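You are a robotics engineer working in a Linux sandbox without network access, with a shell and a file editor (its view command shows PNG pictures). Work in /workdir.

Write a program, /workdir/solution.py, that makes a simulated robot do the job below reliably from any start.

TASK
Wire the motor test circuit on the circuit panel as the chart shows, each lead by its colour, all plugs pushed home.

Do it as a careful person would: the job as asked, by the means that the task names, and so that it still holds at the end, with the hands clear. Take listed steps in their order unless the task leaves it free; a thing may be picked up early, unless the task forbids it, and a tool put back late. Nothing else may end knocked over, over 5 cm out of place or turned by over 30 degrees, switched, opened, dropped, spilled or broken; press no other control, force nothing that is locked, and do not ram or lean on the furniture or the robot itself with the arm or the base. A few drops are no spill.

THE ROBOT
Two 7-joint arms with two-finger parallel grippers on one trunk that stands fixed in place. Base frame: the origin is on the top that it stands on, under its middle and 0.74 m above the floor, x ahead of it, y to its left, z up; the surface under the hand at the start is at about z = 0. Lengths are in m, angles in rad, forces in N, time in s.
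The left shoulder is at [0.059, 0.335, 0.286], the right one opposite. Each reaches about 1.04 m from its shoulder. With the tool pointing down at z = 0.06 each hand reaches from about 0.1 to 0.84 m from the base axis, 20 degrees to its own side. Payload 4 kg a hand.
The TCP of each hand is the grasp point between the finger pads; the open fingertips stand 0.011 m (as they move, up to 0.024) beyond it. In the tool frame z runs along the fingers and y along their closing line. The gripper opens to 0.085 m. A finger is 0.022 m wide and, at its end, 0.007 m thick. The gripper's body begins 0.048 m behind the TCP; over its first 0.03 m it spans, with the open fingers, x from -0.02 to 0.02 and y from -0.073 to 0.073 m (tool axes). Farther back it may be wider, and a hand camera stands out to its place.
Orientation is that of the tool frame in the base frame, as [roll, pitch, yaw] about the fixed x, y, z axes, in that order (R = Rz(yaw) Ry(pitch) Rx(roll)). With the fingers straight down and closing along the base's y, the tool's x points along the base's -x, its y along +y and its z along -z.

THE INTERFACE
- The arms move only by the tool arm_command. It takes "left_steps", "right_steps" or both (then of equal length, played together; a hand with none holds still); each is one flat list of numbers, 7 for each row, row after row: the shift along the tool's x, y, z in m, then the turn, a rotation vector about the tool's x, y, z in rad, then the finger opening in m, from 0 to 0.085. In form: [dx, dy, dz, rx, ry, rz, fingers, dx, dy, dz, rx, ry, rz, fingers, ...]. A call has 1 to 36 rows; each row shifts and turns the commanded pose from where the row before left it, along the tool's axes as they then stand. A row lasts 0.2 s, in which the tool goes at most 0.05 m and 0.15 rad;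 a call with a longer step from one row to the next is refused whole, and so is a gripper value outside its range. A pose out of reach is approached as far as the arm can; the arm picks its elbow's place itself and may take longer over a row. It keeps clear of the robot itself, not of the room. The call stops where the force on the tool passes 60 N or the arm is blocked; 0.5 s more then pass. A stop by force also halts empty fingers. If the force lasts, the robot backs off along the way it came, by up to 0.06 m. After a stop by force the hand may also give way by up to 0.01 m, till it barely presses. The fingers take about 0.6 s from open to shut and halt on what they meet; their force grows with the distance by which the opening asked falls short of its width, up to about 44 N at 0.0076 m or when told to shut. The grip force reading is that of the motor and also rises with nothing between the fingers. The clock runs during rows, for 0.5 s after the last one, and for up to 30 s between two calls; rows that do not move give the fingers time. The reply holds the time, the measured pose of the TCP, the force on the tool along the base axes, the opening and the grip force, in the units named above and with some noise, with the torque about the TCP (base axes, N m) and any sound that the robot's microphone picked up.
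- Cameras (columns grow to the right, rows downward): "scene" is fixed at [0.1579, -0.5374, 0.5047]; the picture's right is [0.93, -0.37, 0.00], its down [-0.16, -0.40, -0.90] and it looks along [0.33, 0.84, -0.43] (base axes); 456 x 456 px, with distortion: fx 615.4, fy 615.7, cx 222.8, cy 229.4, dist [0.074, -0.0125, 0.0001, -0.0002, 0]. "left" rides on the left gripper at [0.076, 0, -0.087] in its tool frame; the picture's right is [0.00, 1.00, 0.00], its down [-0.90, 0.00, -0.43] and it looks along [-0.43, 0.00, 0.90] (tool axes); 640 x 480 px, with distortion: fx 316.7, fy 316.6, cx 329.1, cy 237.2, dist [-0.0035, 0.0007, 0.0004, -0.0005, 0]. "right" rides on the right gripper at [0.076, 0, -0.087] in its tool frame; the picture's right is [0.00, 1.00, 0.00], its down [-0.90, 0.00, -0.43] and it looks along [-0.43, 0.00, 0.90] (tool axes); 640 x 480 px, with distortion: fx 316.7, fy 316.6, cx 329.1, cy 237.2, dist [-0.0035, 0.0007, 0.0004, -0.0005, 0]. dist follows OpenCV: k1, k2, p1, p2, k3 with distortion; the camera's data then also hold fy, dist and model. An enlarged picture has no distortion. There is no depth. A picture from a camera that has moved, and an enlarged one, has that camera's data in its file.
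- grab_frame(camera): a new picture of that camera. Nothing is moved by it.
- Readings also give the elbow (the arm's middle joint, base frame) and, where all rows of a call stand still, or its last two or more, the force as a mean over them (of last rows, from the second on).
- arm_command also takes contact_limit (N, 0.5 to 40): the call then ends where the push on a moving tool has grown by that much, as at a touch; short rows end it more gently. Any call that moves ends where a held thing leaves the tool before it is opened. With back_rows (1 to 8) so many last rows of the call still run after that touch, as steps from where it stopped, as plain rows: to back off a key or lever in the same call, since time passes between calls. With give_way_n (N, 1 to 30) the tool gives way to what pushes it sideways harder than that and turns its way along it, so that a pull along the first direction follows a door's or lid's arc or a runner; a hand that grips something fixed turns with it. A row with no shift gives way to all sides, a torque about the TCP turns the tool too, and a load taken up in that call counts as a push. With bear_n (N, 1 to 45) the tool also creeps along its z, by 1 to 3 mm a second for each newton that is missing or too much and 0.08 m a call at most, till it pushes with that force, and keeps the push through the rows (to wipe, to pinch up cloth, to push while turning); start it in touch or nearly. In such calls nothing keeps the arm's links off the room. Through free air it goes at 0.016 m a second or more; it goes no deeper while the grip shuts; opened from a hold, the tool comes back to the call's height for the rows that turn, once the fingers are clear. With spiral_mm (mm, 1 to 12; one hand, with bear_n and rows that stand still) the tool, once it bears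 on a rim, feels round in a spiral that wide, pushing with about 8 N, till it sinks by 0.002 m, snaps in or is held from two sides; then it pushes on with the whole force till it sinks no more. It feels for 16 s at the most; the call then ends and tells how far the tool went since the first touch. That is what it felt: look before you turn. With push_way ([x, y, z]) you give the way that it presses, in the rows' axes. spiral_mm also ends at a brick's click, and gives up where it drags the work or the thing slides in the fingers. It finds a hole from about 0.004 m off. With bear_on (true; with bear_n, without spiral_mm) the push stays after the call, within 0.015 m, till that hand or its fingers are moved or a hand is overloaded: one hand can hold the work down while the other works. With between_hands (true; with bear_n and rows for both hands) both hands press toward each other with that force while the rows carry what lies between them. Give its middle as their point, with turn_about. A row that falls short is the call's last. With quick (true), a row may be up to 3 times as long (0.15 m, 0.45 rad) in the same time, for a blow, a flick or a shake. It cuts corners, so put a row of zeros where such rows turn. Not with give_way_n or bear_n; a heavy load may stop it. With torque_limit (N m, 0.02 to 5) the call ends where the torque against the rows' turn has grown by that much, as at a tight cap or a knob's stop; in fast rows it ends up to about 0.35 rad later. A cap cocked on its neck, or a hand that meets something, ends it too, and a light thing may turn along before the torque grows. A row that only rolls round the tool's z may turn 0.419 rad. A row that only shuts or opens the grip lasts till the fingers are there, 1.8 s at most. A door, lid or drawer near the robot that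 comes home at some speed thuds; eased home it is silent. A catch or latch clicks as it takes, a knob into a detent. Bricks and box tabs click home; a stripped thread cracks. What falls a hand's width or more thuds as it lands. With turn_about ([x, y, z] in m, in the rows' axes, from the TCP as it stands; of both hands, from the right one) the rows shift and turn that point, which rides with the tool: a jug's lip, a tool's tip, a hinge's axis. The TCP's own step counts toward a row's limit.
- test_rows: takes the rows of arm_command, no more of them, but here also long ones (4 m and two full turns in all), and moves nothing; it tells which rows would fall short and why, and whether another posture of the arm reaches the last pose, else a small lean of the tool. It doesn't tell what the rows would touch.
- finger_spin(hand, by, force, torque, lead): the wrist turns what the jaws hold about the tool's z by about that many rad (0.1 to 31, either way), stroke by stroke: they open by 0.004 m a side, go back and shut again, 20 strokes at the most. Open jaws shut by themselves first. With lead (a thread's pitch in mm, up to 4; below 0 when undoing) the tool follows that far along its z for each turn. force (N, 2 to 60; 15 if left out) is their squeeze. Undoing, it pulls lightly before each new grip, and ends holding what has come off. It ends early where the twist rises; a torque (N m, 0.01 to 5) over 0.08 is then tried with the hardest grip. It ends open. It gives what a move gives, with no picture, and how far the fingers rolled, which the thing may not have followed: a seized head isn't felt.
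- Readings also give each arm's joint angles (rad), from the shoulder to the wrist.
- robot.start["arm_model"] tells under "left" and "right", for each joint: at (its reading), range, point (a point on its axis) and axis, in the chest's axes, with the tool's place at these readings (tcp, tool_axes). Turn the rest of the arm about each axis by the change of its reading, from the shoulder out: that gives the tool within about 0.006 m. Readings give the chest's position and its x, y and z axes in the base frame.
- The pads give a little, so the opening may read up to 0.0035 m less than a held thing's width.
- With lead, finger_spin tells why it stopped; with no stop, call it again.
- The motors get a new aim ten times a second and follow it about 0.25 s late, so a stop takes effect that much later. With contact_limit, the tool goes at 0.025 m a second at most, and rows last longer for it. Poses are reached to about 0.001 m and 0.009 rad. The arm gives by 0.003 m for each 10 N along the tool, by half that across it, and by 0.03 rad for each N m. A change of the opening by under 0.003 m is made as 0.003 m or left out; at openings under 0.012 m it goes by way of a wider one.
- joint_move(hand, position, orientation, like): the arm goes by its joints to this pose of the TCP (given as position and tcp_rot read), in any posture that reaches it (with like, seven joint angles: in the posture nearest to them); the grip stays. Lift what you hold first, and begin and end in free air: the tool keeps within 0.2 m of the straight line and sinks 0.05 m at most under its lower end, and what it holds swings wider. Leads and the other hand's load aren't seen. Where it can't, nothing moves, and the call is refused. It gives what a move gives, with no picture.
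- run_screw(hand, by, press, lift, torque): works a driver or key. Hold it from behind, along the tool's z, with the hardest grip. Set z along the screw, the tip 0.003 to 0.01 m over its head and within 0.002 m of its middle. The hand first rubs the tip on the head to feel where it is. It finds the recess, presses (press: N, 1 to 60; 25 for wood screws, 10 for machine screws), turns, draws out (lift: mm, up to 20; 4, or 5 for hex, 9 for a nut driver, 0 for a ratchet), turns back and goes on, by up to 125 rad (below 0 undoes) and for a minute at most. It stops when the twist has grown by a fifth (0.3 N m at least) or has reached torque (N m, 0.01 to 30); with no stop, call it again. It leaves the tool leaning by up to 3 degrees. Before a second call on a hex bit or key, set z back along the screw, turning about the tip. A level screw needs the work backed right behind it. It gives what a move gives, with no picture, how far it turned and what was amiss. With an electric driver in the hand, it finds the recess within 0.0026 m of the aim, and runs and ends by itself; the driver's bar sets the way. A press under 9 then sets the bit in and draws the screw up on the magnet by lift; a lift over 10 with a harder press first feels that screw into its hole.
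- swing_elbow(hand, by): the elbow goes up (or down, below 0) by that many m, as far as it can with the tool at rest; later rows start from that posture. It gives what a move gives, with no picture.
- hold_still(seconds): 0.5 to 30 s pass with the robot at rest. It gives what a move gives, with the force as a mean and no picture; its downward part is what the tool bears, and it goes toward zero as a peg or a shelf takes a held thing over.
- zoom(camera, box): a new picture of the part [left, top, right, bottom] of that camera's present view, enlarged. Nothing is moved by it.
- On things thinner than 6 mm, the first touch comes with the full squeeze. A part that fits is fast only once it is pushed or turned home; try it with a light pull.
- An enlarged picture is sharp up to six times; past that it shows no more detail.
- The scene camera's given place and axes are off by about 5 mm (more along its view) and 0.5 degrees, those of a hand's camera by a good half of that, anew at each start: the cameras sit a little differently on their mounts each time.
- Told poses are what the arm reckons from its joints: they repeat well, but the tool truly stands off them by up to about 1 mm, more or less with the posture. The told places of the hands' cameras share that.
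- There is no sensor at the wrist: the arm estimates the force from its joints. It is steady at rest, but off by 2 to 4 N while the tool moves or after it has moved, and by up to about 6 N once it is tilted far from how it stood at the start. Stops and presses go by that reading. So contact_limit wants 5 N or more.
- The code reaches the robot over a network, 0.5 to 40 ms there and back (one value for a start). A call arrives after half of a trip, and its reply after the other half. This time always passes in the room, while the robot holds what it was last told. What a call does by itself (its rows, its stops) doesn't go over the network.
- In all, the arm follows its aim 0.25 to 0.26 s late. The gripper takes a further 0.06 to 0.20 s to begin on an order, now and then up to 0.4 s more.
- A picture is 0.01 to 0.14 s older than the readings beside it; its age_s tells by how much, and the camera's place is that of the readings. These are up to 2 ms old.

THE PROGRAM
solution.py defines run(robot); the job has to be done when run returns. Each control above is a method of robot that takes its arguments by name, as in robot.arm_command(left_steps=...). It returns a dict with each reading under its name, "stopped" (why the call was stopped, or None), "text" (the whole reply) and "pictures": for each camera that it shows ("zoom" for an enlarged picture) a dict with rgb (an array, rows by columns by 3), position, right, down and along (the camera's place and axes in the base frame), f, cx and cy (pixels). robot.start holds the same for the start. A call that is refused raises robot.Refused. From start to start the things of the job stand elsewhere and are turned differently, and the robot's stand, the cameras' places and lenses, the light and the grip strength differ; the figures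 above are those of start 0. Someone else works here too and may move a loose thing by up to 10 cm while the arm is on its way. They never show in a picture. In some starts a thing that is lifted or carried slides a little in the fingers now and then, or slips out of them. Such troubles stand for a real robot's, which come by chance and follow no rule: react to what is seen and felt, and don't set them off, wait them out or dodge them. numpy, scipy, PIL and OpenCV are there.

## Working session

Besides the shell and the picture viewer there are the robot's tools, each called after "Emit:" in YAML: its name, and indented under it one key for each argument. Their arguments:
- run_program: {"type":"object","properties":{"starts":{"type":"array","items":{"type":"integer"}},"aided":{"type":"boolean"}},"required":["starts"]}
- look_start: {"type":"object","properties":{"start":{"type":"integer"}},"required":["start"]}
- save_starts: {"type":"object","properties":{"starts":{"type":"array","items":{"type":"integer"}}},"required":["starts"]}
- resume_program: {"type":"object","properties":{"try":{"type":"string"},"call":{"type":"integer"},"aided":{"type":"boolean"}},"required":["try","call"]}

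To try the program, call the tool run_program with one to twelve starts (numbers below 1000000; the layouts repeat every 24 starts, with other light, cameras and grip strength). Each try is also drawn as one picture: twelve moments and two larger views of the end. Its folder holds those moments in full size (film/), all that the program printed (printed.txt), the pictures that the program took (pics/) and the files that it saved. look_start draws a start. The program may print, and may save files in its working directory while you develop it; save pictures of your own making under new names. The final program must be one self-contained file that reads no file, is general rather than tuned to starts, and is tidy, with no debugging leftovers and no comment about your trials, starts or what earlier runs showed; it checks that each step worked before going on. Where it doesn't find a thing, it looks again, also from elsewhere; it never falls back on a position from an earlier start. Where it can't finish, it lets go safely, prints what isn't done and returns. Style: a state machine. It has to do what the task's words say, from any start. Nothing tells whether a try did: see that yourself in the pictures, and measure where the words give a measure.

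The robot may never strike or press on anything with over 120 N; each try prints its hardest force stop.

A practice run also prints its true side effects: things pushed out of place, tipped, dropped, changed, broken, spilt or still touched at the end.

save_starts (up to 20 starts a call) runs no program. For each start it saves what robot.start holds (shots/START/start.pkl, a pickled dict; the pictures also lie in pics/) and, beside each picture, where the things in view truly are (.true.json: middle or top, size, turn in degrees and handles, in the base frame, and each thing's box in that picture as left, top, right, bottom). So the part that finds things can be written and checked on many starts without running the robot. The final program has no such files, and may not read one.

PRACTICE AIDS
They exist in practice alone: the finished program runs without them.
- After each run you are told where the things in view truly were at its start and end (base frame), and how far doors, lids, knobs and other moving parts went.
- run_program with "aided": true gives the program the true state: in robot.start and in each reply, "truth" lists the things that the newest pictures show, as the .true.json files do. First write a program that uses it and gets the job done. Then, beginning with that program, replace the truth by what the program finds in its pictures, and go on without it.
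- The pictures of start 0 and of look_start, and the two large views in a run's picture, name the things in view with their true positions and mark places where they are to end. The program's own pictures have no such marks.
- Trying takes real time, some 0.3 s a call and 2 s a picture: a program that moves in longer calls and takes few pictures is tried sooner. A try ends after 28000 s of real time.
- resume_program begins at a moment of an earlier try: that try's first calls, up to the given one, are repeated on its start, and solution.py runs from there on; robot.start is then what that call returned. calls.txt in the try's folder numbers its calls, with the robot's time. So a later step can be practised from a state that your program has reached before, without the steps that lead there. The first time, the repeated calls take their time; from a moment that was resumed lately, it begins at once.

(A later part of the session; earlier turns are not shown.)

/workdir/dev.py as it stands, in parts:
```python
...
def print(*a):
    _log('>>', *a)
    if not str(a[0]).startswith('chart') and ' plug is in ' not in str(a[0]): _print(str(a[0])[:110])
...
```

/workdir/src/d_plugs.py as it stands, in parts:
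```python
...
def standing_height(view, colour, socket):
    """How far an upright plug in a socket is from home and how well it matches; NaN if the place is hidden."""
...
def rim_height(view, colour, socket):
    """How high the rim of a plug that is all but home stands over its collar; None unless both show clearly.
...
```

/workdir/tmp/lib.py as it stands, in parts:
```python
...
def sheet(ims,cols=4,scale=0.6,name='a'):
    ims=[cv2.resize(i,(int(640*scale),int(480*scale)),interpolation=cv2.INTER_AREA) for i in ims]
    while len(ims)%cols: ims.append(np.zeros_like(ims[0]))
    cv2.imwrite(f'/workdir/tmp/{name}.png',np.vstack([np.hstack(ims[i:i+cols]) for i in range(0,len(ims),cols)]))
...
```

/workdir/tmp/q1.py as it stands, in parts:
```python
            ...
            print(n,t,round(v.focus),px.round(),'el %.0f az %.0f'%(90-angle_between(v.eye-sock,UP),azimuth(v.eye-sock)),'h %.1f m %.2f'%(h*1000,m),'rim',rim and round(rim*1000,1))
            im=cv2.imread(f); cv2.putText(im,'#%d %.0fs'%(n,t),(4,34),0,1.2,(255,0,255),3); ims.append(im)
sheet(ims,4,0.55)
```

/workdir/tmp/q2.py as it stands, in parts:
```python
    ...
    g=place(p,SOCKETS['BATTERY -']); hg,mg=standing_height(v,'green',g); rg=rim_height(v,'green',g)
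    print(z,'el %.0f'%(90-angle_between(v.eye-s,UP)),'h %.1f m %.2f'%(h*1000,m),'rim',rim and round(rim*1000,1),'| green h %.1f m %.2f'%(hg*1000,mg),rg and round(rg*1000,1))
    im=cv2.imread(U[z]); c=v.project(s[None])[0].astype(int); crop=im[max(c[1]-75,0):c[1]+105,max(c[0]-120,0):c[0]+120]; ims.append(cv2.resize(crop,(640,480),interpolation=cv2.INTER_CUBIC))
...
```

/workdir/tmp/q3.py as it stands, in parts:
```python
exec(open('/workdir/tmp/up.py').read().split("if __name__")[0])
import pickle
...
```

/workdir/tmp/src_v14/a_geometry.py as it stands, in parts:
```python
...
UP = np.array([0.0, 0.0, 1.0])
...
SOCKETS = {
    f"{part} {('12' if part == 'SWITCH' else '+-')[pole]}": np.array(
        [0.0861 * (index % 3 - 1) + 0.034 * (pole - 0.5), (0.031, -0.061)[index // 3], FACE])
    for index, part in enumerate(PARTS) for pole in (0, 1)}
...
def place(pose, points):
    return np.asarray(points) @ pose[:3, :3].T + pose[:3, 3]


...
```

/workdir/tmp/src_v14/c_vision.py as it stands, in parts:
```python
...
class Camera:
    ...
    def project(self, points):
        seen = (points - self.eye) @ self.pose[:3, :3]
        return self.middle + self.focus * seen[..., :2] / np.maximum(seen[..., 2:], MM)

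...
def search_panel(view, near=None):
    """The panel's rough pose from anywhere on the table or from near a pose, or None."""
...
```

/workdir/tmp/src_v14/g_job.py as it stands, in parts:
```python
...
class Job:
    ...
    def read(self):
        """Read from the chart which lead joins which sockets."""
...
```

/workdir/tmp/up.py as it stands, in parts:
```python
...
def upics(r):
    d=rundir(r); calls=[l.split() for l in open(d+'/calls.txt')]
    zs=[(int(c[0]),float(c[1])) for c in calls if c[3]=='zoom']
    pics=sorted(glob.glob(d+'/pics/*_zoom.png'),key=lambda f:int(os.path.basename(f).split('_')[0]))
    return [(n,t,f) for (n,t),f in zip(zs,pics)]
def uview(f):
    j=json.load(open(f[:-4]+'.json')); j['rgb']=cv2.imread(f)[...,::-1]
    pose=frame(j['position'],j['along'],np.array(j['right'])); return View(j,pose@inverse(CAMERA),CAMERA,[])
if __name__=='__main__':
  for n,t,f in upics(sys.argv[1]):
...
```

Emit:
run_program:
  starts: [468,469,470,471,472,473,474,475,476,477,478,479]
  aided: false

```text
start 468: the program ran to its end; ended at 820 s after 481 calls; force stops 0; side effects: none; picture: runs/060_start468/film.png
truly, at the start (base frame, m): red patch lead middle [0.402, 0.628, 0.002]; red plug middle [0.299, 0.589, 0.006], turned -60.0 degrees; red plug middle [0.315, 0.559, 0.006], turned -60.0 degrees; yellow patch lead middle [0.374, 0.531, 0.002]; yellow plug middle [0.265, 0.513, 0.006], turned -72.0 degrees; yellow plug middle [0.275, 0.481, 0.006], turned -72.0 degrees; blue patch lead middle [0.391, 0.34, 0.002]; blue plug middle [0.29, 0.384, 0.006], turned -105.0 degrees; blue plug middle [0.281, 0.351, 0.006], turned -105.0 degrees; green patch lead middle [0.599, 0.312, 0.002]; green plug middle [0.49,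 0.334, 0.006], turned -93.0 degrees; green plug middle [0.489, 0.3, 0.006], turned -93.0 degrees; wiring chart middle [0.598, 0.003, 0.133], turned -91.0 degrees; circuit panel middle [0.292, 0.161, 0.028], turned -71.0 degrees
truly, at the end (base frame, m): red patch lead middle [0.317, 0.187, 0.076]; red plug middle [0.325, 0.15, 0.05], turned -47.0 degrees; red plug middle [0.288, 0.264, 0.05], turned -118.0 degrees; yellow patch lead middle [0.241, 0.147, 0.082]; yellow plug middle [0.227, 0.155, 0.05], turned 73.0 degrees; yellow plug middle [0.314, 0.182, 0.05], turned -21.0 degrees; blue patch lead middle [0.242, 0.047, 0.064]; blue plug middle [0.253, 0.073, 0.05], turned 82.0 degrees; blue plug middle [0.237, 0.122, 0.05], turned -61.0 degrees; green patch lead middle [0.289, 0.109, 0.083]; green plug middle [0.263, 0.04, 0.05], turned 25.0 degrees; green plug middle [0.298, 0.232, 0.05], turned -120.0 degrees; circuit panel middle [0.29, 0.157, 0.028], turned -72.0 degrees; teal t-shirt middle [0.332, -0.457, 0.044], its own corners (two of the hem, then the upper outer ends) [[0.324, -0.363, 0.004], [0.352, -0.468, 0.002], [0.204, -0.376, 0.012], [0.392, -0.388, 0.001]], the middle of its top edge [0.3, -0.568, 0.004], 12% lying open; wiring chart middle [0.598, 0.003, 0.133], turned -91.0 degrees
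chart: red BATTERY + to SWITCH 2; yellow SWITCH 1 to METER +; green BATTERY - to MOTOR -; blue METER - to MOTOR +
blue plug is in METER -
blue plug is in MOTOR +
yellow plug is in SWITCH 1
yellow plug is in METER +
red plug is in BATTERY +
red plug is in SWITCH 2
green plug is in BATTERY -
green plug is in MOTOR -
done: all plugs are home

start 469: the program ran to its end; ended at 773 s after 462 calls; force stops 0; side effects: none; picture: runs/060_start469/film.png
truly, at the start (base frame, m): red patch lead middle [0.443, 0.606, 0.002]; red plug middle [0.344, 0.656, 0.006], turned -108.0 degrees; red plug middle [0.333, 0.624, 0.006], turned -108.0 degrees; yellow patch lead middle [0.364, 0.496, 0.002]; yellow plug middle [0.257, 0.508, 0.006], turned -86.0 degrees; yellow plug middle [0.259, 0.474, 0.006], turned -86.0 degrees; blue patch lead middle [0.551, 0.508, 0.002]; blue plug middle [0.442, 0.49, 0.006], turned -72.0 degrees; blue plug middle [0.453, 0.458, 0.006], turned -72.0 degrees; green patch lead middle [0.443, 0.428, 0.002]; green plug middle [0.335, 0.455, 0.006], turned -93.0 degrees; green plug middle [0.333, 0.422, 0.006], turned -93.0 degrees; wiring chart middle [0.55, 0.11, 0.133], turned -93.0 degrees; circuit panel middle [0.277, 0.194, 0.028], turned -70.0 degrees
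truly, at the end (base frame, m): red patch lead middle [0.282, 0.217, 0.067]; red plug middle [0.312, 0.188, 0.05], turned -74.0 degrees; red plug middle [0.271, 0.301, 0.05], turned -56.0 degrees; yellow patch lead middle [0.283, 0.247, 0.081]; yellow plug middle [0.214, 0.189, 0.05], turned 140.0 degrees; yellow plug middle [0.3, 0.22, 0.05], turned -61.0 degrees; blue patch lead middle [0.203, 0.095, 0.054]; blue plug middle [0.243, 0.108, 0.05], turned 129.0 degrees; blue plug middle [0.225, 0.157, 0.05], turned 68.0 degrees; green patch lead middle [0.246, 0.162, 0.083]; green plug middle [0.255, 0.076, 0.05], turned 45.0 degrees; green plug middle [0.282, 0.269, 0.05], turned -137.0 degrees; circuit panel middle [0.277, 0.194, 0.028], turned -70.0 degrees; wiring chart middle [0.55, 0.11, 0.133], turned -93.0 degrees
chart: red BATTERY + to SWITCH 2; yellow SWITCH 1 to METER +; green BATTERY - to MOTOR -; blue METER - to MOTOR +
blue plug is in METER -
blue plug is in MOTOR +
yellow plug is in SWITCH 1
yellow plug is in METER +
red plug is in BATTERY +
red plug is in SWITCH 2
green plug is in BATTERY -
green plug is in MOTOR -
done: all plugs are home

start 470: the program ran to its end; ended at 736 s after 470 calls; force stops 0; side effects: none; picture: runs/060_start470/film.png
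truly, at the start (base frame, m): red patch lead middle [0.37, 0.43, 0.002]; red plug middle [0.265, 0.464, 0.006], turned -99.0 degrees; red plug middle [0.259, 0.43, 0.006], turned -99.0 degrees; yellow patch lead middle [0.468, 0.485, 0.002]; yellow plug middle [0.367, 0.528, 0.006], turned -104.0 degrees; yellow plug middle [0.358, 0.495, 0.006], turned -104.0 degrees; blue patch lead middle [0.581, 0.365, 0.002]; blue plug middle [0.498, 0.438, 0.006], turned -122.0 degrees; blue plug middle [0.48, 0.409, 0.006], turned -122.0 degrees; green patch lead middle [0.45, 0.39, 0.006]; green plug middle [0.341, 0.4, 0.006], turned -86.0 degrees; green plug middle [0.343, 0.366, 0.006], turned -86.0 degrees; circuit panel middle [0.32, 0.164, 0.028], turned -108.0 degrees; wiring chart middle [0.603, 0.069, 0.133], turned -90.0 degrees
truly, at the end (base frame, m): red patch lead middle [0.405, 0.186, 0.118]; red plug middle [0.341, 0.138, 0.05], turned -164.0 degrees; red plug middle [0.374, 0.253, 0.05], turned -51.0 degrees; yellow patch lead middle [0.319, 0.221, 0.074]; yellow plug middle [0.262, 0.196, 0.051], turned 128.0 degrees; yellow plug middle [0.35, 0.17, 0.05], turned -59.0 degrees; blue patch lead middle [0.257, 0.145, 0.066]; blue plug middle [0.252, 0.164, 0.05], turned 54.0 degrees; blue plug middle [0.238, 0.114, 0.05], turned -101.0 degrees; green patch lead middle [0.288, 0.191, 0.111]; green plug middle [0.228, 0.081, 0.05], turned -66.0 degrees; green plug middle [0.365, 0.22, 0.05], turned -117.0 degrees; circuit panel middle [0.316, 0.163, 0.028], turned -106.0 degrees
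chart: red BATTERY + to SWITCH 2; yellow SWITCH 1 to METER +; green BATTERY - to MOTOR -; blue METER - to MOTOR +
blue plug is in METER -
shove: the fingers did not shut on the blue plug alone
blue plug is in MOTOR +
yellow plug is in SWITCH 1
yellow plug is in METER +
red plug is in BATTERY +
red plug is in SWITCH 2
green plug is in BATTERY -
green plug is in MOTOR -
done: all plugs are home

start 471: the program ran to its end; ended at 801 s after 462 calls; force stops 0; side effects: none; picture: runs/060_start471/film.png
truly, at the start (base frame, m): red patch lead middle [0.393, 0.597, 0.002]; red plug middle [0.285, 0.575, 0.006], turned -70.0 degrees; red plug middle [0.296, 0.543, 0.006], turned -70.0 degrees; yellow patch lead middle [0.362, 0.322, 0.002]; yellow plug middle [0.271, 0.385, 0.006], turned -116.0 degrees; yellow plug middle [0.256, 0.354, 0.006], turned -116.0 degrees; blue patch lead middle [0.579, 0.451, 0.002]; blue plug middle [0.469, 0.461, 0.006], turned -87.0 degrees; blue plug middle [0.471, 0.427, 0.006], turned -87.0 degrees; green patch lead middle [0.573, 0.359, 0.002]; green plug middle [0.462, 0.364, 0.006], turned -84.0 degrees; green plug middle [0.466, 0.33, 0.006], turned -84.0 degrees; wiring chart middle [0.591, 0.087, 0.133], turned -86.0 degrees; circuit panel middle [0.304, 0.165, 0.028], turned -96.0 degrees
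truly, at the end (base frame, m): red patch lead middle [0.322, 0.218, 0.08]; red plug middle [0.312, 0.168, 0.05], turned -85.0 degrees; red plug middle [0.299, 0.287, 0.05], turned -51.0 degrees; yellow patch lead middle [0.264, 0.213, 0.076]; yellow plug middle [0.217, 0.192, 0.05], turned -81.0 degrees; yellow plug middle [0.308, 0.202, 0.05], turned -34.0 degrees; blue patch lead middle [0.17, 0.137, 0.068]; blue plug middle [0.226, 0.107, 0.05], turned -68.0 degrees; blue plug middle [0.22, 0.158, 0.05], turned 49.0 degrees; green patch lead middle [0.271, 0.18, 0.079]; green plug middle [0.303, 0.254, 0.05], turned -74.0 degrees; green plug middle [0.229, 0.073, 0.05], turned 52.0 degrees; circuit panel middle [0.279, 0.182, 0.028], turned -84.0 degrees; wiring chart middle [0.591, 0.087, 0.133], turned -86.0 degrees
chart: red BATTERY + to SWITCH 2; yellow SWITCH 1 to METER +; green BATTERY - to MOTOR -; blue METER - to MOTOR +
blue plug is in METER -
blue plug is in MOTOR +
yellow plug is in SWITCH 1
yellow plug is in METER +
red plug is in BATTERY +
red plug is in SWITCH 2
green plug is in BATTERY -
green plug is in MOTOR -
done: all plugs are home

start 472: the program ran to its end; ended at 769 s after 430 calls; force stops 0; side effects: none; picture: runs/060_start472/film.png
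truly, at the start (base frame, m): red patch lead middle [0.385, 0.592, 0.002]; red plug middle [0.291, 0.649, 0.006], turned -112.0 degrees; red plug middle [0.278, 0.617, 0.006], turned -112.0 degrees; yellow patch lead middle [0.334, 0.529, 0.002]; yellow plug middle [0.223, 0.521, 0.006], turned -77.0 degrees; yellow plug middle [0.231, 0.488, 0.006], turned -77.0 degrees; blue patch lead middle [0.334, 0.43, 0.002]; blue plug middle [0.227, 0.407, 0.006], turned -68.0 degrees; blue plug middle [0.239, 0.375, 0.006], turned -70.0 degrees; green patch lead middle [0.402, 0.41, 0.004]; green plug middle [0.297, 0.459, 0.006], turned -110.0 degrees; green plug middle [0.294, 0.414, 0.006], turned -106.0 degrees; wiring chart middle [0.545, 0.125, 0.133], turned -94.0 degrees; circuit panel middle [0.253, 0.178, 0.028], turned -76.0 degrees
truly, at the end (base frame, m): red patch lead middle [0.287, 0.21, 0.079]; red plug middle [0.287, 0.169, 0.05], turned -74.0 degrees; red plug middle [0.258, 0.285, 0.05], turned -61.0 degrees; yellow patch lead middle [0.231, 0.25, 0.067]; yellow plug middle [0.189, 0.18, 0.05], turned -84.0 degrees; yellow plug middle [0.278, 0.202, 0.05], turned -33.0 degrees; blue patch lead middle [0.218, 0.068, 0.064]; blue plug middle [0.21, 0.096, 0.05], turned 165.0 degrees; blue plug middle [0.197, 0.147, 0.05], turned -34.0 degrees; green patch lead middle [0.227, 0.16, 0.087]; green plug middle [0.218, 0.064, 0.05], turned -62.0 degrees; green plug middle [0.266, 0.252, 0.05], turned 117.0 degrees; circuit panel middle [0.252, 0.178, 0.028], turned -76.0 degrees; wiring chart middle [0.545, 0.125, 0.133], turned -94.0 degrees
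chart: red BATTERY + to SWITCH 2; yellow SWITCH 1 to METER +; green BATTERY - to MOTOR -; blue METER - to MOTOR +
blue plug is in METER -
lay_down: the left hand did not arrive (stopped in row 10 (left hand): the held thing left the tool; the commanded pose is now the measured one)
blue plug is in MOTOR +
yellow plug is in SWITCH 1
yellow plug is in METER +
red plug is in BATTERY +
red plug is in SWITCH 2
green plug is in BATTERY -
green plug is in MOTOR -
done: all plugs are home

start 473: the program ran to its end; ended at 699 s after 419 calls; force stops 0; side effects: none; picture: runs/060_start473/film.png
truly, at the start (base frame, m): red patch lead middle [0.282, 0.568, 0.002]; red plug middle [0.207, 0.649, 0.006], turned -128.0 degrees; red plug middle [0.186, 0.622, 0.006], turned -128.0 degrees; yellow patch lead middle [0.474, 0.594, 0.002]; yellow plug middle [0.364, 0.585, 0.006], turned -76.0 degrees; yellow plug middle [0.372, 0.552, 0.006], turned -76.0 degrees; blue patch lead middle [0.547, 0.373, 0.002]; blue plug middle [0.437, 0.385, 0.006], turned -87.0 degrees; blue plug middle [0.438, 0.351, 0.006], turned -87.0 degrees; green patch lead middle [0.395, 0.427, 0.002]; green plug middle [0.287, 0.452, 0.006], turned -94.0 degrees; green plug middle [0.284, 0.418, 0.006], turned -94.0 degrees; wiring chart middle [0.56, 0.093, 0.133], turned -90.0 degrees; circuit panel middle [0.267, 0.176, 0.028], turned -92.0 degrees
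truly, at the end (base frame, m): red patch lead middle [0.311, 0.199, 0.082]; yellow patch lead middle [0.279, 0.246, 0.079]; yellow plug middle [0.207, 0.195, 0.05], turned -145.0 degrees; yellow plug middle [0.299, 0.192, 0.05], turned -76.0 degrees; blue patch lead middle [0.153, 0.164, 0.087]; blue plug middle [0.204, 0.109, 0.05], turned -15.0 degrees; blue plug middle [0.206, 0.161, 0.05], turned -75.0 degrees; green patch lead middle [0.276, 0.148, 0.111]; green plug middle [0.3, 0.244, 0.05], turned -65.0 degrees; green plug middle [0.203, 0.075, 0.05], turned -14.0 degrees; circuit panel middle [0.267, 0.176, 0.028], turned -92.0 degrees; teal t-shirt middle [0.282, -0.407, 0.044], its own corners (two of the hem, then the upper outer ends) [[0.274, -0.313, 0.004], [0.302, -0.417, 0.002], [0.154, -0.326, 0.012], [0.342, -0.338, 0.001]], the middle of its top edge [0.25, -0.518, 0.004], 12% lying open; wiring chart middle [0.56, 0.093, 0.133], turned -90.0 degrees; calculator middle [0.57, -0.33, 0.01], turned -82.0 degrees
chart: red BATTERY + to SWITCH 2; yellow SWITCH 1 to METER +; green BATTERY - to MOTOR -; blue METER - to MOTOR +
blue plug is in METER -
blue plug is in MOTOR +
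yellow plug is in SWITCH 1
yellow plug is in METER +
red plug is in BATTERY +
red plug is in SWITCH 2
green plug is in BATTERY -
green plug is in MOTOR -
done: all plugs are home

start 474: the program ran to its end; ended at 709 s after 458 calls; force stops 0; side effects: none; picture: runs/060_start474/film.png
truly, at the start (base frame, m): red patch lead middle [0.367, 0.497, 0.002]; red plug middle [0.294, 0.58, 0.006], turned -130.0 degrees; red plug middle [0.272, 0.553, 0.006], turned -130.0 degrees; yellow patch lead middle [0.459, 0.496, 0.002]; yellow plug middle [0.376, 0.568, 0.006], turned -122.0 degrees; yellow plug middle [0.358, 0.54, 0.006], turned -122.0 degrees; blue patch lead middle [0.351, 0.416, 0.003]; blue plug middle [0.257, 0.471, 0.006], turned -111.0 degrees; blue plug middle [0.245, 0.439, 0.006], turned -111.0 degrees; green patch lead middle [0.453, 0.378, 0.002]; green plug middle [0.345, 0.403, 0.006], turned -95.0 degrees; green plug middle [0.342, 0.369, 0.006], turned -95.0 degrees; circuit panel middle [0.283, 0.167, 0.028], turned -106.0 degrees; wiring chart middle [0.604, 0.086, 0.133], turned -91.0 degrees
truly, at the end (base frame, m): red patch lead middle [0.372, 0.186, 0.118]; red plug middle [0.308, 0.142, 0.05], turned -168.0 degrees; red plug middle [0.342, 0.257, 0.05], turned -96.0 degrees; yellow patch lead middle [0.308, 0.235, 0.071]; yellow plug middle [0.317, 0.175, 0.05], turned -64.0 degrees; yellow plug middle [0.229, 0.201, 0.05], turned 119.0 degrees; blue patch lead middle [0.239, 0.105, 0.069]; blue plug middle [0.205, 0.118, 0.05], turned 29.0 degrees; blue plug middle [0.219, 0.168, 0.05], turned -49.0 degrees; green patch lead middle [0.283, 0.163, 0.084]; green plug middle [0.195, 0.086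, 0.05], turned 156.0 degrees; green plug middle [0.332, 0.225, 0.05], turned -66.0 degrees; circuit panel middle [0.283, 0.167, 0.028], turned -106.0 degrees; teal t-shirt middle [0.332, -0.457, 0.044], its own corners (two of the hem, then the upper outer ends) [[0.324, -0.363, 0.004], [0.352, -0.468, 0.002], [0.204, -0.376, 0.012], [0.392, -0.388, 0.001]], the middle of its top edge [0.3, -0.568, 0.004], 12% lying open; wiring chart middle [0.604, 0.086, 0.133], turned -91.0 degrees
chart: red BATTERY + to SWITCH 2; yellow SWITCH 1 to METER +; green BATTERY - to MOTOR -; blue METER - to MOTOR +
blue plug is in METER -
blue plug is in MOTOR +
yellow plug is in SWITCH 1
yellow plug is in METER +
red plug is in BATTERY +
red plug is in SWITCH 2
green plug is in BATTERY -
green plug is in MOTOR -
done: all plugs are home

start 475: the program ran to its end; ended at 693 s after 414 calls; force stops 0; side effects: none; picture: runs/060_start475/film.png
truly, at the start (base frame, m): red patch lead middle [0.441, 0.608, 0.002]; red plug middle [0.331, 0.612, 0.006], turned -84.0 degrees; red plug middle [0.335, 0.579, 0.006], turned -84.0 degrees; yellow patch lead middle [0.367, 0.501, 0.003]; yellow plug middle [0.261, 0.536, 0.005], turned -103.0 degrees; yellow plug middle [0.264, 0.523, 0.005], turned -108.0 degrees; blue patch lead middle [0.327, 0.453, 0.005]; blue plug middle [0.243, 0.402, 0.006], turned 111.0 degrees; blue plug middle [0.245, 0.373, 0.005], turned 138.0 degrees; green patch lead middle [0.469, 0.341, 0.002]; green plug middle [0.369, 0.387, 0.006], turned -108.0 degrees; green plug middle [0.358, 0.355, 0.006], turned -108.0 degrees; circuit panel middle [0.326, 0.169, 0.028], turned -103.0 degrees; wiring chart middle [0.599, 0.098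, 0.133], turned -89.0 degrees
truly, at the end (base frame, m): red patch lead middle [0.415, 0.197, 0.098]; red plug middle [0.353, 0.145, 0.05], turned 78.0 degrees; red plug middle [0.379, 0.262, 0.05], turned -56.0 degrees; yellow patch lead middle [0.351, 0.227, 0.071]; yellow plug middle [0.36, 0.178, 0.05], turned -59.0 degrees; yellow plug middle [0.271, 0.199, 0.05], turned 160.0 degrees; blue patch lead middle [0.218, 0.126, 0.055]; blue plug middle [0.251, 0.115, 0.05], turned 99.0 degrees; blue plug middle [0.263, 0.166, 0.05], turned 174.0 degrees; green patch lead middle [0.333, 0.134, 0.112]; green plug middle [0.244, 0.082, 0.05], turned -98.0 degrees; green plug middle [0.372, 0.229, 0.05], turned -170.0 degrees; circuit panel middle [0.326, 0.169, 0.028], turned -103.0 degrees; teal t-shirt middle [0.332, -0.457, 0.044], its own corners (two of the hem, then the upper outer ends) [[0.324, -0.363, 0.004], [0.352, -0.468, 0.002], [0.204, -0.376, 0.012], [0.392, -0.388, 0.001]], the middle of its top edge [0.3, -0.568, 0.004], 12% lying open; wiring chart middle [0.599, 0.098, 0.133], turned -89.0 degrees
chart: red BATTERY + to SWITCH 2; yellow SWITCH 1 to METER +; green BATTERY - to MOTOR -; blue METER - to MOTOR +
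blue plug is in METER -
blue plug is in MOTOR +
yellow plug is in SWITCH 1
yellow plug is in METER +
red plug is in BATTERY +
red plug is in SWITCH 2
green plug is in BATTERY -
green plug is in MOTOR -
done: all plugs are home

start 476: the program ran to its end; ended at 759 s after 459 calls; force stops 0; side effects: none; picture: runs/060_start476/film.png
truly, at the start (base frame, m): red patch lead middle [0.319, 0.422, 0.002]; yellow patch lead middle [0.505, 0.494, 0.002]; yellow plug middle [0.398, 0.52, 0.006], turned -95.0 degrees; yellow plug middle [0.395, 0.486, 0.006], turned -95.0 degrees; blue patch lead middle [0.413, 0.442, 0.003]; blue plug middle [0.307, 0.473, 0.006], turned -97.0 degrees; blue plug middle [0.303, 0.438, 0.006], turned -95.0 degrees; green patch lead middle [0.338, 0.341, 0.002]; green plug middle [0.228, 0.34, 0.006], turned -99.0 degrees; wiring chart middle [0.551, 0.058, 0.133], turned -89.0 degrees; circuit panel middle [0.261, 0.147, 0.028], turned -91.0 degrees
truly, at the end (base frame, m): red patch lead middle [0.303, 0.155, 0.067]; red plug middle [0.291, 0.128, 0.05], turned 26.0 degrees; red plug middle [0.293, 0.248, 0.05], turned -67.0 degrees; yellow patch lead middle [0.258, 0.221, 0.067]; yellow plug middle [0.2, 0.164, 0.05], turned -111.0 degrees; yellow plug middle [0.292, 0.162, 0.05], turned -49.0 degrees; blue patch lead middle [0.138, 0.122, 0.09]; blue plug middle [0.199, 0.13, 0.05], turned 52.0 degrees; blue plug middle [0.198, 0.078, 0.05], turned 104.0 degrees; green patch lead middle [0.216, 0.161, 0.113]; green plug middle [0.197, 0.044, 0.05], turned 4.0 degrees; circuit panel middle [0.26, 0.146, 0.028], turned -91.0 degrees; calculator middle [0.57, -0.38, 0.01], turned -82.0 degrees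; teal t-shirt middle [0.282, -0.457, 0.044], its own corners (two of the hem, then the upper outer ends) [[0.274, -0.363, 0.004], [0.302, -0.467, 0.002], [0.154, -0.376, 0.012], [0.342, -0.388, 0.001]], the middle of its top edge [0.25, -0.568, 0.004], 12% lying open; pen pot middle [0.59, -0.54, 0.049], turned -110.0 degrees; wiring chart middle [0.551, 0.058, 0.133], turned -89.0 degrees
chart: red BATTERY + to SWITCH 2; yellow SWITCH 1 to METER +; green BATTERY - to MOTOR -; blue METER - to MOTOR +
blue plug is in METER -
blue plug is in MOTOR +
yellow plug is in SWITCH 1
yellow plug is in METER +
red plug is in BATTERY +
red plug is in SWITCH 2
green plug is in BATTERY -
green plug is in MOTOR -
done: all plugs are home

start 477: the program ran to its end; ended at 938 s after 549 calls; force stops 0; side effects: none; picture: runs/060_start477/film.png
truly, at the start (base frame, m): red patch lead middle [0.361, 0.598, 0.002]; red plug middle [0.25, 0.604, 0.006], turned -84.0 degrees; red plug middle [0.254, 0.57, 0.006], turned -84.0 degrees; yellow patch lead middle [0.522, 0.564, 0.002]; yellow plug middle [0.412, 0.554, 0.006], turned -76.0 degrees; yellow plug middle [0.421, 0.521, 0.006], turned -76.0 degrees; blue patch lead middle [0.318, 0.365, 0.002]; blue plug middle [0.216, 0.409, 0.006], turned -104.0 degrees; blue plug middle [0.208, 0.376, 0.006], turned -104.0 degrees; green patch lead middle [0.462, 0.411, 0.002]; green plug middle [0.353, 0.429, 0.006], turned -91.0 degrees; green plug middle [0.352, 0.395, 0.006], turned -91.0 degrees; wiring chart middle [0.541, 0.14, 0.133], turned -93.0 degrees; circuit panel middle [0.256, 0.156, 0.028], turned -99.0 degrees
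truly, at the end (base frame, m): red patch lead middle [0.295, 0.22, 0.071]; red plug middle [0.284, 0.132, 0.05], turned 161.0 degrees; red plug middle [0.303, 0.251, 0.05], turned -117.0 degrees; yellow patch lead middle [0.277, 0.206, 0.07]; yellow plug middle [0.198, 0.18, 0.05], turned 77.0 degrees; yellow plug middle [0.289, 0.166, 0.05], turned -49.0 degrees; blue patch lead middle [0.136, 0.134, 0.117]; blue plug middle [0.185, 0.095, 0.05], turned 162.0 degrees; blue plug middle [0.193, 0.147, 0.05], turned 49.0 degrees; green patch lead middle [0.24, 0.165, 0.087]; green plug middle [0.179, 0.062, 0.05], turned 136.0 degrees; green plug middle [0.297, 0.217, 0.05], turned -80.0 degrees; circuit panel middle [0.256, 0.154, 0.028], turned -99.0 degrees; wiring chart middle [0.541, 0.14, 0.133], turned -93.0 degrees
chart: red BATTERY + to SWITCH 2; yellow SWITCH 1 to METER +; green BATTERY - to MOTOR -; blue METER - to MOTOR +
blue plug is in METER -
blue plug is in MOTOR +
yellow plug is in SWITCH 1
yellow plug is in METER +
red plug is in BATTERY +
red plug is in SWITCH 2
green plug is in BATTERY -
green plug is in MOTOR -
done: all plugs are home

start 478: the program ran to its end; ended at 685 s after 413 calls; force stops 0; side effects: none; picture: runs/060_start478/film.png
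truly, at the start (base frame, m): red patch lead middle [0.402, 0.634, 0.002]; red plug middle [0.3, 0.657, 0.006], turned -107.0 degrees; red plug middle [0.29, 0.625, 0.006], turned -107.0 degrees; yellow patch lead middle [0.574, 0.607, 0.002]; yellow plug middle [0.463, 0.614, 0.006], turned -85.0 degrees; yellow plug middle [0.466, 0.581, 0.006], turned -85.0 degrees; blue patch lead middle [0.377, 0.466, 0.002]; blue plug middle [0.268, 0.449, 0.006], turned -72.0 degrees; blue plug middle [0.278, 0.417, 0.006], turned -72.0 degrees; green patch lead middle [0.483, 0.544, 0.002]; green plug middle [0.375, 0.514, 0.006], turned -57.0 degrees; green plug middle [0.394, 0.484, 0.006], turned -55.0 degrees; wiring chart middle [0.61, 0.119, 0.133], turned -90.0 degrees; circuit panel middle [0.312, 0.204, 0.028], turned -102.0 degrees; teal t-shirt middle [0.333, -0.357, 0.044], its own corners (two of the hem, then the upper outer ends) [[0.324, -0.263, 0.004], [0.352, -0.367, 0.002], [0.204, -0.276, 0.012], [0.392, -0.288, 0.001]], the middle of its top edge [0.3, -0.467, 0.004], 12% lying open
truly, at the end (base frame, m): red patch lead middle [0.35, 0.24, 0.071]; red plug middle [0.339, 0.181, 0.05], turned -52.0 degrees; red plug middle [0.363, 0.299, 0.05], turned -83.0 degrees; yellow patch lead middle [0.33, 0.274, 0.068]; yellow plug middle [0.256, 0.233, 0.05], turned -67.0 degrees; yellow plug middle [0.346, 0.214, 0.05], turned -55.0 degrees; blue patch lead middle [0.186, 0.187, 0.085]; blue plug middle [0.238, 0.149, 0.05], turned -55.0 degrees; blue plug middle [0.249, 0.2, 0.05], turned -13.0 degrees; green patch lead middle [0.315, 0.174, 0.104]; green plug middle [0.356, 0.265, 0.05], turned -87.0 degrees; green plug middle [0.231, 0.115, 0.05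], turned 2.0 degrees; teal t-shirt middle [0.333, -0.357, 0.044], its own corners (two of the hem, then the upper outer ends) [[0.324, -0.263, 0.004], [0.352, -0.367, 0.002], [0.204, -0.276, 0.012], [0.392, -0.288, 0.001]], the middle of its top edge [0.3, -0.467, 0.004], 12% lying open; circuit panel middle [0.312, 0.204, 0.028], turned -102.0 degrees; wiring chart middle [0.61, 0.119, 0.133], turned -90.0 degrees; calculator middle [0.62, -0.28, 0.01], turned -82.0 degrees
chart: red BATTERY + to SWITCH 2; yellow SWITCH 1 to METER +; green BATTERY - to MOTOR -; blue METER - to MOTOR +
blue plug is in METER -
blue plug is in MOTOR +
yellow plug is in SWITCH 1
yellow plug is in METER +
red plug is in BATTERY +
red plug is in SWITCH 2
pick: the left hand did not arrive (stopped in row 10 (left hand): the force on the tool changed by as much as was asked (hand on the other arm); the commanded pose now lies on the row's line, as far along as the tool got)
green plug is in BATTERY -
green plug is in MOTOR -
done: all plugs are home

start 479: the program ran to its end; ended at 809 s after 450 calls; force stops 0; side effects: none; picture: runs/060_start479/film.png
truly, at the start (base frame, m): red patch lead middle [0.403, 0.39, 0.002]; red plug middle [0.3, 0.349, 0.006], turned -60.0 degrees; red plug middle [0.317, 0.32, 0.006], turned -60.0 degrees; yellow patch lead middle [0.436, 0.255, 0.002]; yellow plug middle [0.326, 0.263, 0.006], turned -86.0 degrees; yellow plug middle [0.328, 0.229, 0.006], turned -85.0 degrees; blue patch lead middle [0.33, 0.199, 0.002]; blue plug middle [0.219, 0.192, 0.006], turned -78.0 degrees; blue plug middle [0.226, 0.159, 0.006], turned -78.0 degrees; green patch lead middle [0.469, 0.097, 0.002]; green plug middle [0.361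, 0.122, 0.006], turned -95.0 degrees; green plug middle [0.359, 0.088, 0.006], turned -95.0 degrees; wiring chart middle [0.547, -0.183, 0.133], turned -91.0 degrees; circuit panel middle [0.261, -0.098, 0.028], turned -88.0 degrees
truly, at the end (base frame, m): red patch lead middle [0.305, -0.078, 0.072]; red plug middle [0.289, 0.006, 0.05], turned -80.0 degrees; red plug middle [0.293, -0.114, 0.05], turned -86.0 degrees; yellow patch lead middle [0.263, -0.056, 0.069]; yellow plug middle [0.2, -0.083, 0.05], turned -16.0 degrees; yellow plug middle [0.292, -0.08, 0.05], turned -111.0 degrees; blue patch lead middle [0.262, -0.132, 0.075]; blue plug middle [0.202, -0.169, 0.05], turned -144.0 degrees; blue plug middle [0.201, -0.117, 0.05], turned -25.0 degrees; green patch lead middle [0.242, -0.105, 0.086]; green plug middle [0.203, -0.203, 0.05], turned -81.0 degrees; green plug middle [0.29, -0.028, 0.05], turned -79.0 degrees; circuit panel middle [0.261, -0.098, 0.028], turned -88.0 degrees; wiring chart middle [0.547, -0.183, 0.133], turned -91.0 degrees
chart: red BATTERY + to SWITCH 2; yellow SWITCH 1 to METER +; green BATTERY - to MOTOR -; blue METER - to MOTOR +
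blue plug is in METER -
blue plug is in MOTOR +
yellow plug is in SWITCH 1
yellow plug is in METER +
pick: the left elbow has no room
red plug is in BATTERY +
red plug is in SWITCH 2
green plug is in BATTERY -
green plug is in MOTOR -
done: all plugs are home
```

```bash
cd /workdir; cp solution.py tmp/final_v15.py; rm -rf tmp/src_v15; cp -r src tmp/src_v15; cat tmp/check_end.py; ls runs/060_start473 runs/060_start473/film | head -40
```

```text
import sys, numpy as np
sys.path.insert(0,'/workdir'); import solution as S
W=[('red',('BATTERY +','SWITCH 2')),('yellow',('SWITCH 1','METER +')),('blue',('METER -','MOTOR +')),('green',('BATTERY -','MOTOR -'))]
for line in sys.stdin:
    v=[float(x) for x in line.split()]
    pose=S.on_table(v[1]/1e3,v[2]/1e3,np.radians(v[3])); P=np.reshape(v[4:],(4,2,2))/1e3; worst=0
    for (c,names),p in zip(W,P):
        s=np.array([S.place(pose,S.SOCKETS[n])[:2] for n in names])
        worst=max(worst,min(np.linalg.norm(p-s,axis=1).max(),np.linalg.norm(p[::-1]-s,axis=1).max()))
    print(int(v[0]),'worst plug-to-socket distance %.1f mm'%(worst*1e3))
runs/060_start473:
calls.txt
film
film.png
pics
printed.txt
solution.py

runs/060_start473/film:
00_0s.png
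01_28s.png
02_58s.png
03_101s.png
04_129s.png
05_167s.png
06_214s.png
07_271s.png
08_342s.png
09_478s.png
10_592s.png
11_699s.png
```

View /workdir/runs/060_start473/film.png

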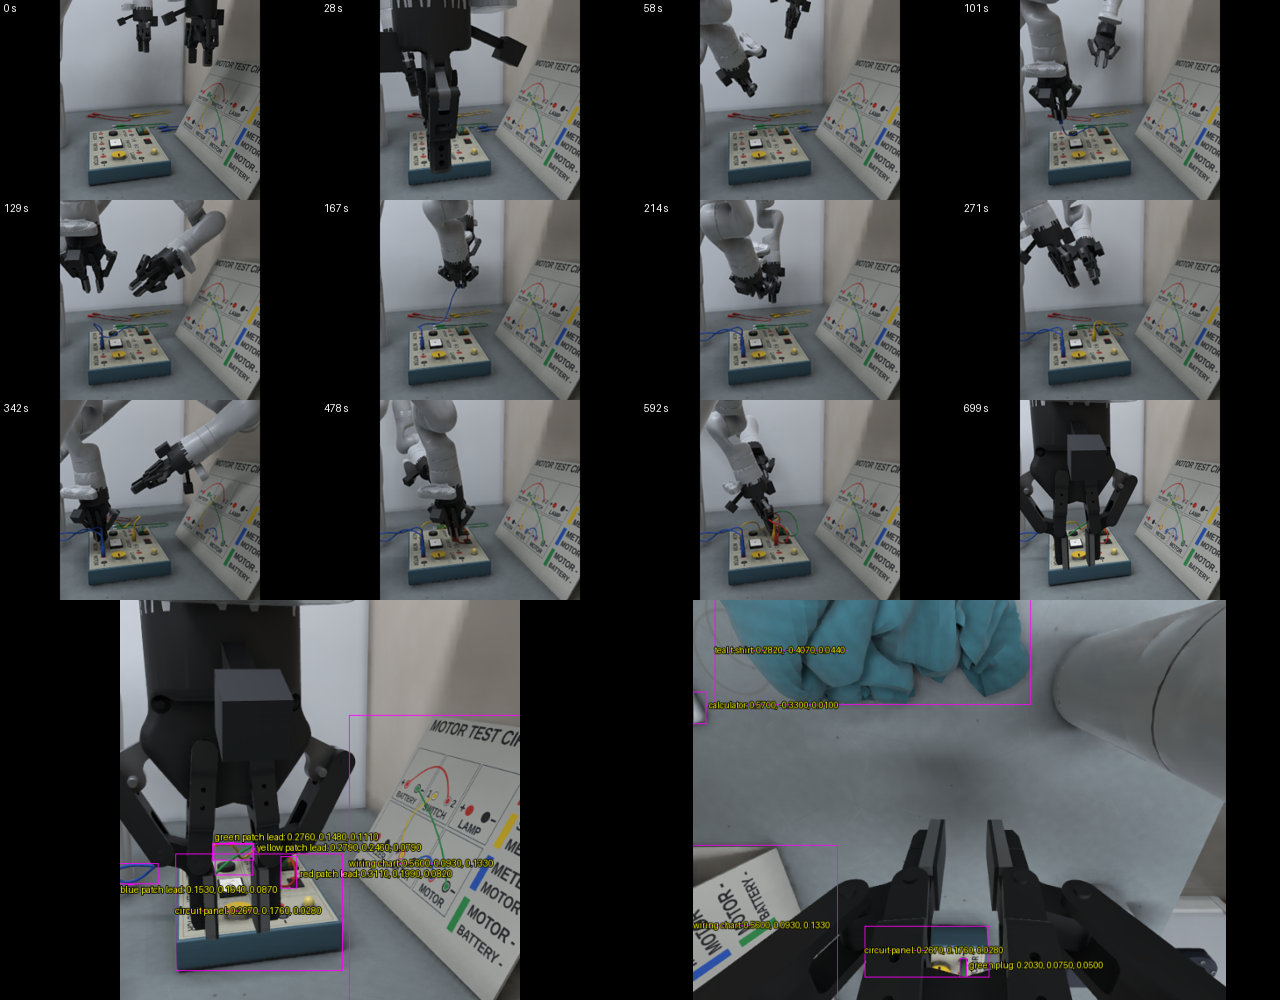

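```bash
cd /workdir; export OMP_NUM_THREADS=1 OPENBLAS_NUM_THREADS=1; cat tmp/up.py | head -50; cat > tmp/q4.py <<'EOF'
exec(open('/workdir/tmp/up.py').read().split("if __name__")[0])
r=sys.argv[1]; k=int(sys.argv[2]); ims=[]
for n,t,f in upics(r)[-k:]:
    im=cv2.resize(cv2.imread(f),(640,480)); cv2.putText(im,'#%d %.0f'%(n,t),(4,34),0,1.0,(255,0,255),2); ims.append(im)
sheet(ims,5,0.45)
EOF
python tmp/q4.py 060:473 20; python tmp/check_end.py <<'EOF'
468 290 157 -72 325 150 288 264 227 155 314 182 253 73 237 122 263 40 298 232
469 277 194 -70 312 188 271 301 214 189 300 220 243 108 225 157 255 76 282 269
470 316 163 -106 341 138 374 253 262 196 350 170 252 164 238 114 228 81 365 220
471 279 182 -84 312 168 299 287 217 192 308 202 226 107 220 158 303 254 229 73
472 252 178 -76 287 169 258 285 189 180 278 202 210 96 197 147 218 64 266 252
474 283 167 -106 308 142 342 257 317 175 229 201 205 118 219 168 195 86 332 225
475 326 169 -103 353 145 379 262 360 178 271 199 251 115 263 166 244 82 372 229
477 256 154 -99 284 132 303 251 198 180 289 166 185 95 193 147 179 62 297 217
478 312 204 -102 339 181 363 299 256 233 346 214 238 149 249 200 356 265 231 115
479 261 -98 -88 289 6 293 -114 200 -83 292 -80 202 -169 201 -117 203 -203 290 -28
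EOF
```

```text
# panel pose in each wide picture of an unaided run: up.py RUN:START t0 t1
exec(open('/workdir/tmp/lib.py').read())
def upics(r):
    d=rundir(r); calls=[l.split() for l in open(d+'/calls.txt')]
    zs=[(int(c[0]),float(c[1])) for c in calls if c[3]=='zoom']
    pics=sorted(glob.glob(d+'/pics/*_zoom.png'),key=lambda f:int(os.path.basename(f).split('_')[0]))
    return [(n,t,f) for (n,t),f in zip(zs,pics)]
def uview(f):
    j=json.load(open(f[:-4]+'.json')); j['rgb']=cv2.imread(f)[...,::-1]
    pose=frame(j['position'],j['along'],np.array(j['right'])); return View(j,pose@inverse(CAMERA),CAMERA,[])
if __name__=='__main__':
  for n,t,f in upics(sys.argv[1]):
    if float(sys.argv[2])<=t<=float(sys.argv[3]):
        v=uview(f)
        if v.focus>1100: continue
        p=search_panel(v)
        if p is not None: print(n,t,(p[:2,3]*1000).round(),round(azimuth(p[:3,0])),'tool',v.tool[:3,3].round(2))
468 worst plug-to-socket distance 0.9 mm
469 worst plug-to-socket distance 0.7 mm
470 worst plug-to-socket distance 1.0 mm
471 worst plug-to-socket distance 0.8 mm
472 worst plug-to-socket distance 1.0 mm
474 worst plug-to-socket distance 1.6 mm
475 worst plug-to-socket distance 0.8 mm
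477 worst plug-to-socket distance 0.7 mm
478 worst plug-to-socket distance 1.0 mm
479 worst plug-to-socket distance 0.7 mm
```

View /workdir/tmp/a.png

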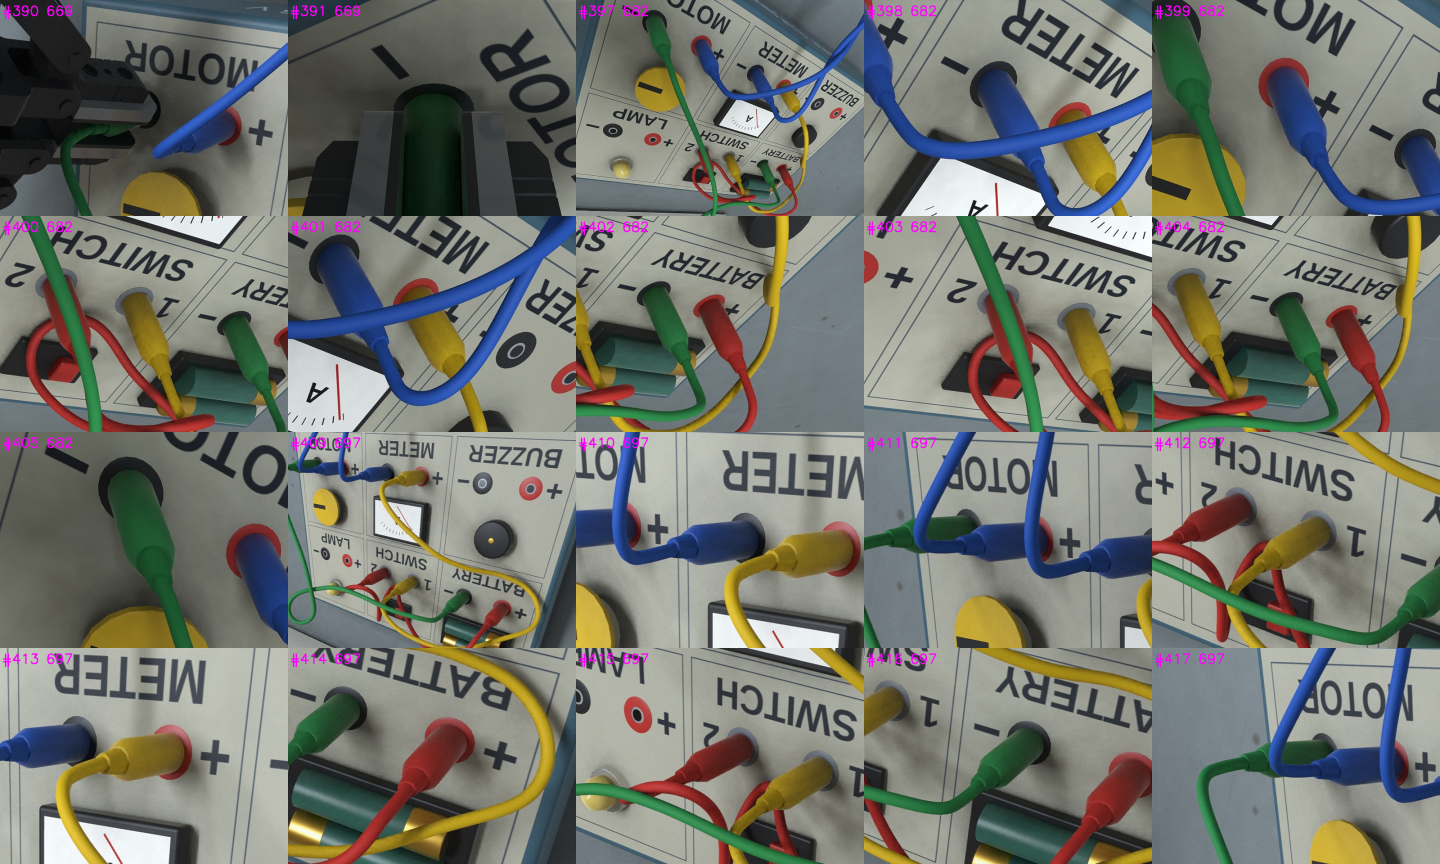

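```bash
cd /workdir; export OMP_NUM_THREADS=1 OPENBLAS_NUM_THREADS=1; cat > tmp/q5.py <<'EOF'
# q5.py RUN:START:SOCKET:colour ... : rim heights of one plug in the last views
exec(open('/workdir/tmp/up.py').read().split("if __name__")[0])
ims=[]
for arg in sys.argv[1:]:
    a,b,name,colour=arg.split(':'); r=a+':'+b; name=name.replace('_',' ')
    U=upics(r); T=U[-1][1]; p=None; found=[]
    for n,t,f in [u for u in U if u[1]>T-45]:
        v=uview(f)
        if v.focus<1100:
            p=search_panel(v); tp=t; continue
        if p is None or abs(t-tp)>2: continue
        s=place(p,SOCKETS[name]); c=v.project((s+0.015*UP)[None])[0]
        if np.hypot(c[0]-320,c[1]-240)>45: continue
        h,m=standing_height(v,colour,s); rim=rim_height(v,colour,s)
        print(r,name,n,'h %.1f m %.2f'%(h*1000,m),'rim',rim and round(rim*1000,1))
        im=cv2.imread(f); c=v.project(s[None])[0].astype(int); crop=im[max(c[1]-75,0):c[1]+75,max(c[0]-100,0):c[0]+100]
        im=cv2.resize(crop,(640,480),interpolation=cv2.INTER_CUBIC); cv2.putText(im,'%s %s #%d'%(b,name,n),(4,34),0,1.0,(255,0,255),2); found.append(im)
    ims+=found[:2]
sheet(ims,4,0.5)
EOF
python tmp/q5.py 060:473:BATTERY_+:red 060:473:SWITCH_2:red 060:476:BATTERY_-:green 060:470:METER_+:yellow; grep -n -i "snap\|other arm\|thud" runs/060_start478/calls.txt | head; sed -n 1,3p runs/060_start478/calls.txt | cut -c1-200
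```

```text
060:473 BATTERY + 402 h -2.0 m 0.69 rim None
060:473 BATTERY + 414 h 2.5 m 0.60 rim None
060:473 SWITCH 2 403 h -1.5 m 0.44 rim None
060:473 SWITCH 2 415 h 0.5 m 0.77 rim 0.6
060:476 BATTERY - 444 h 1.0 m 0.63 rim 0.2
060:476 BATTERY - 456 h 0.0 m 0.81 rim 0.1
060:470 METER + 440 h 3.0 m 0.68 rim None
060:470 METER + 451 h 1.0 m 0.82 rim 1.2
060:470 METER + 460 h -0.5 m 0.47 rim None
1 1.5 s arm_command
2 3.0 s arm_command
3 3.0 s zoom
```

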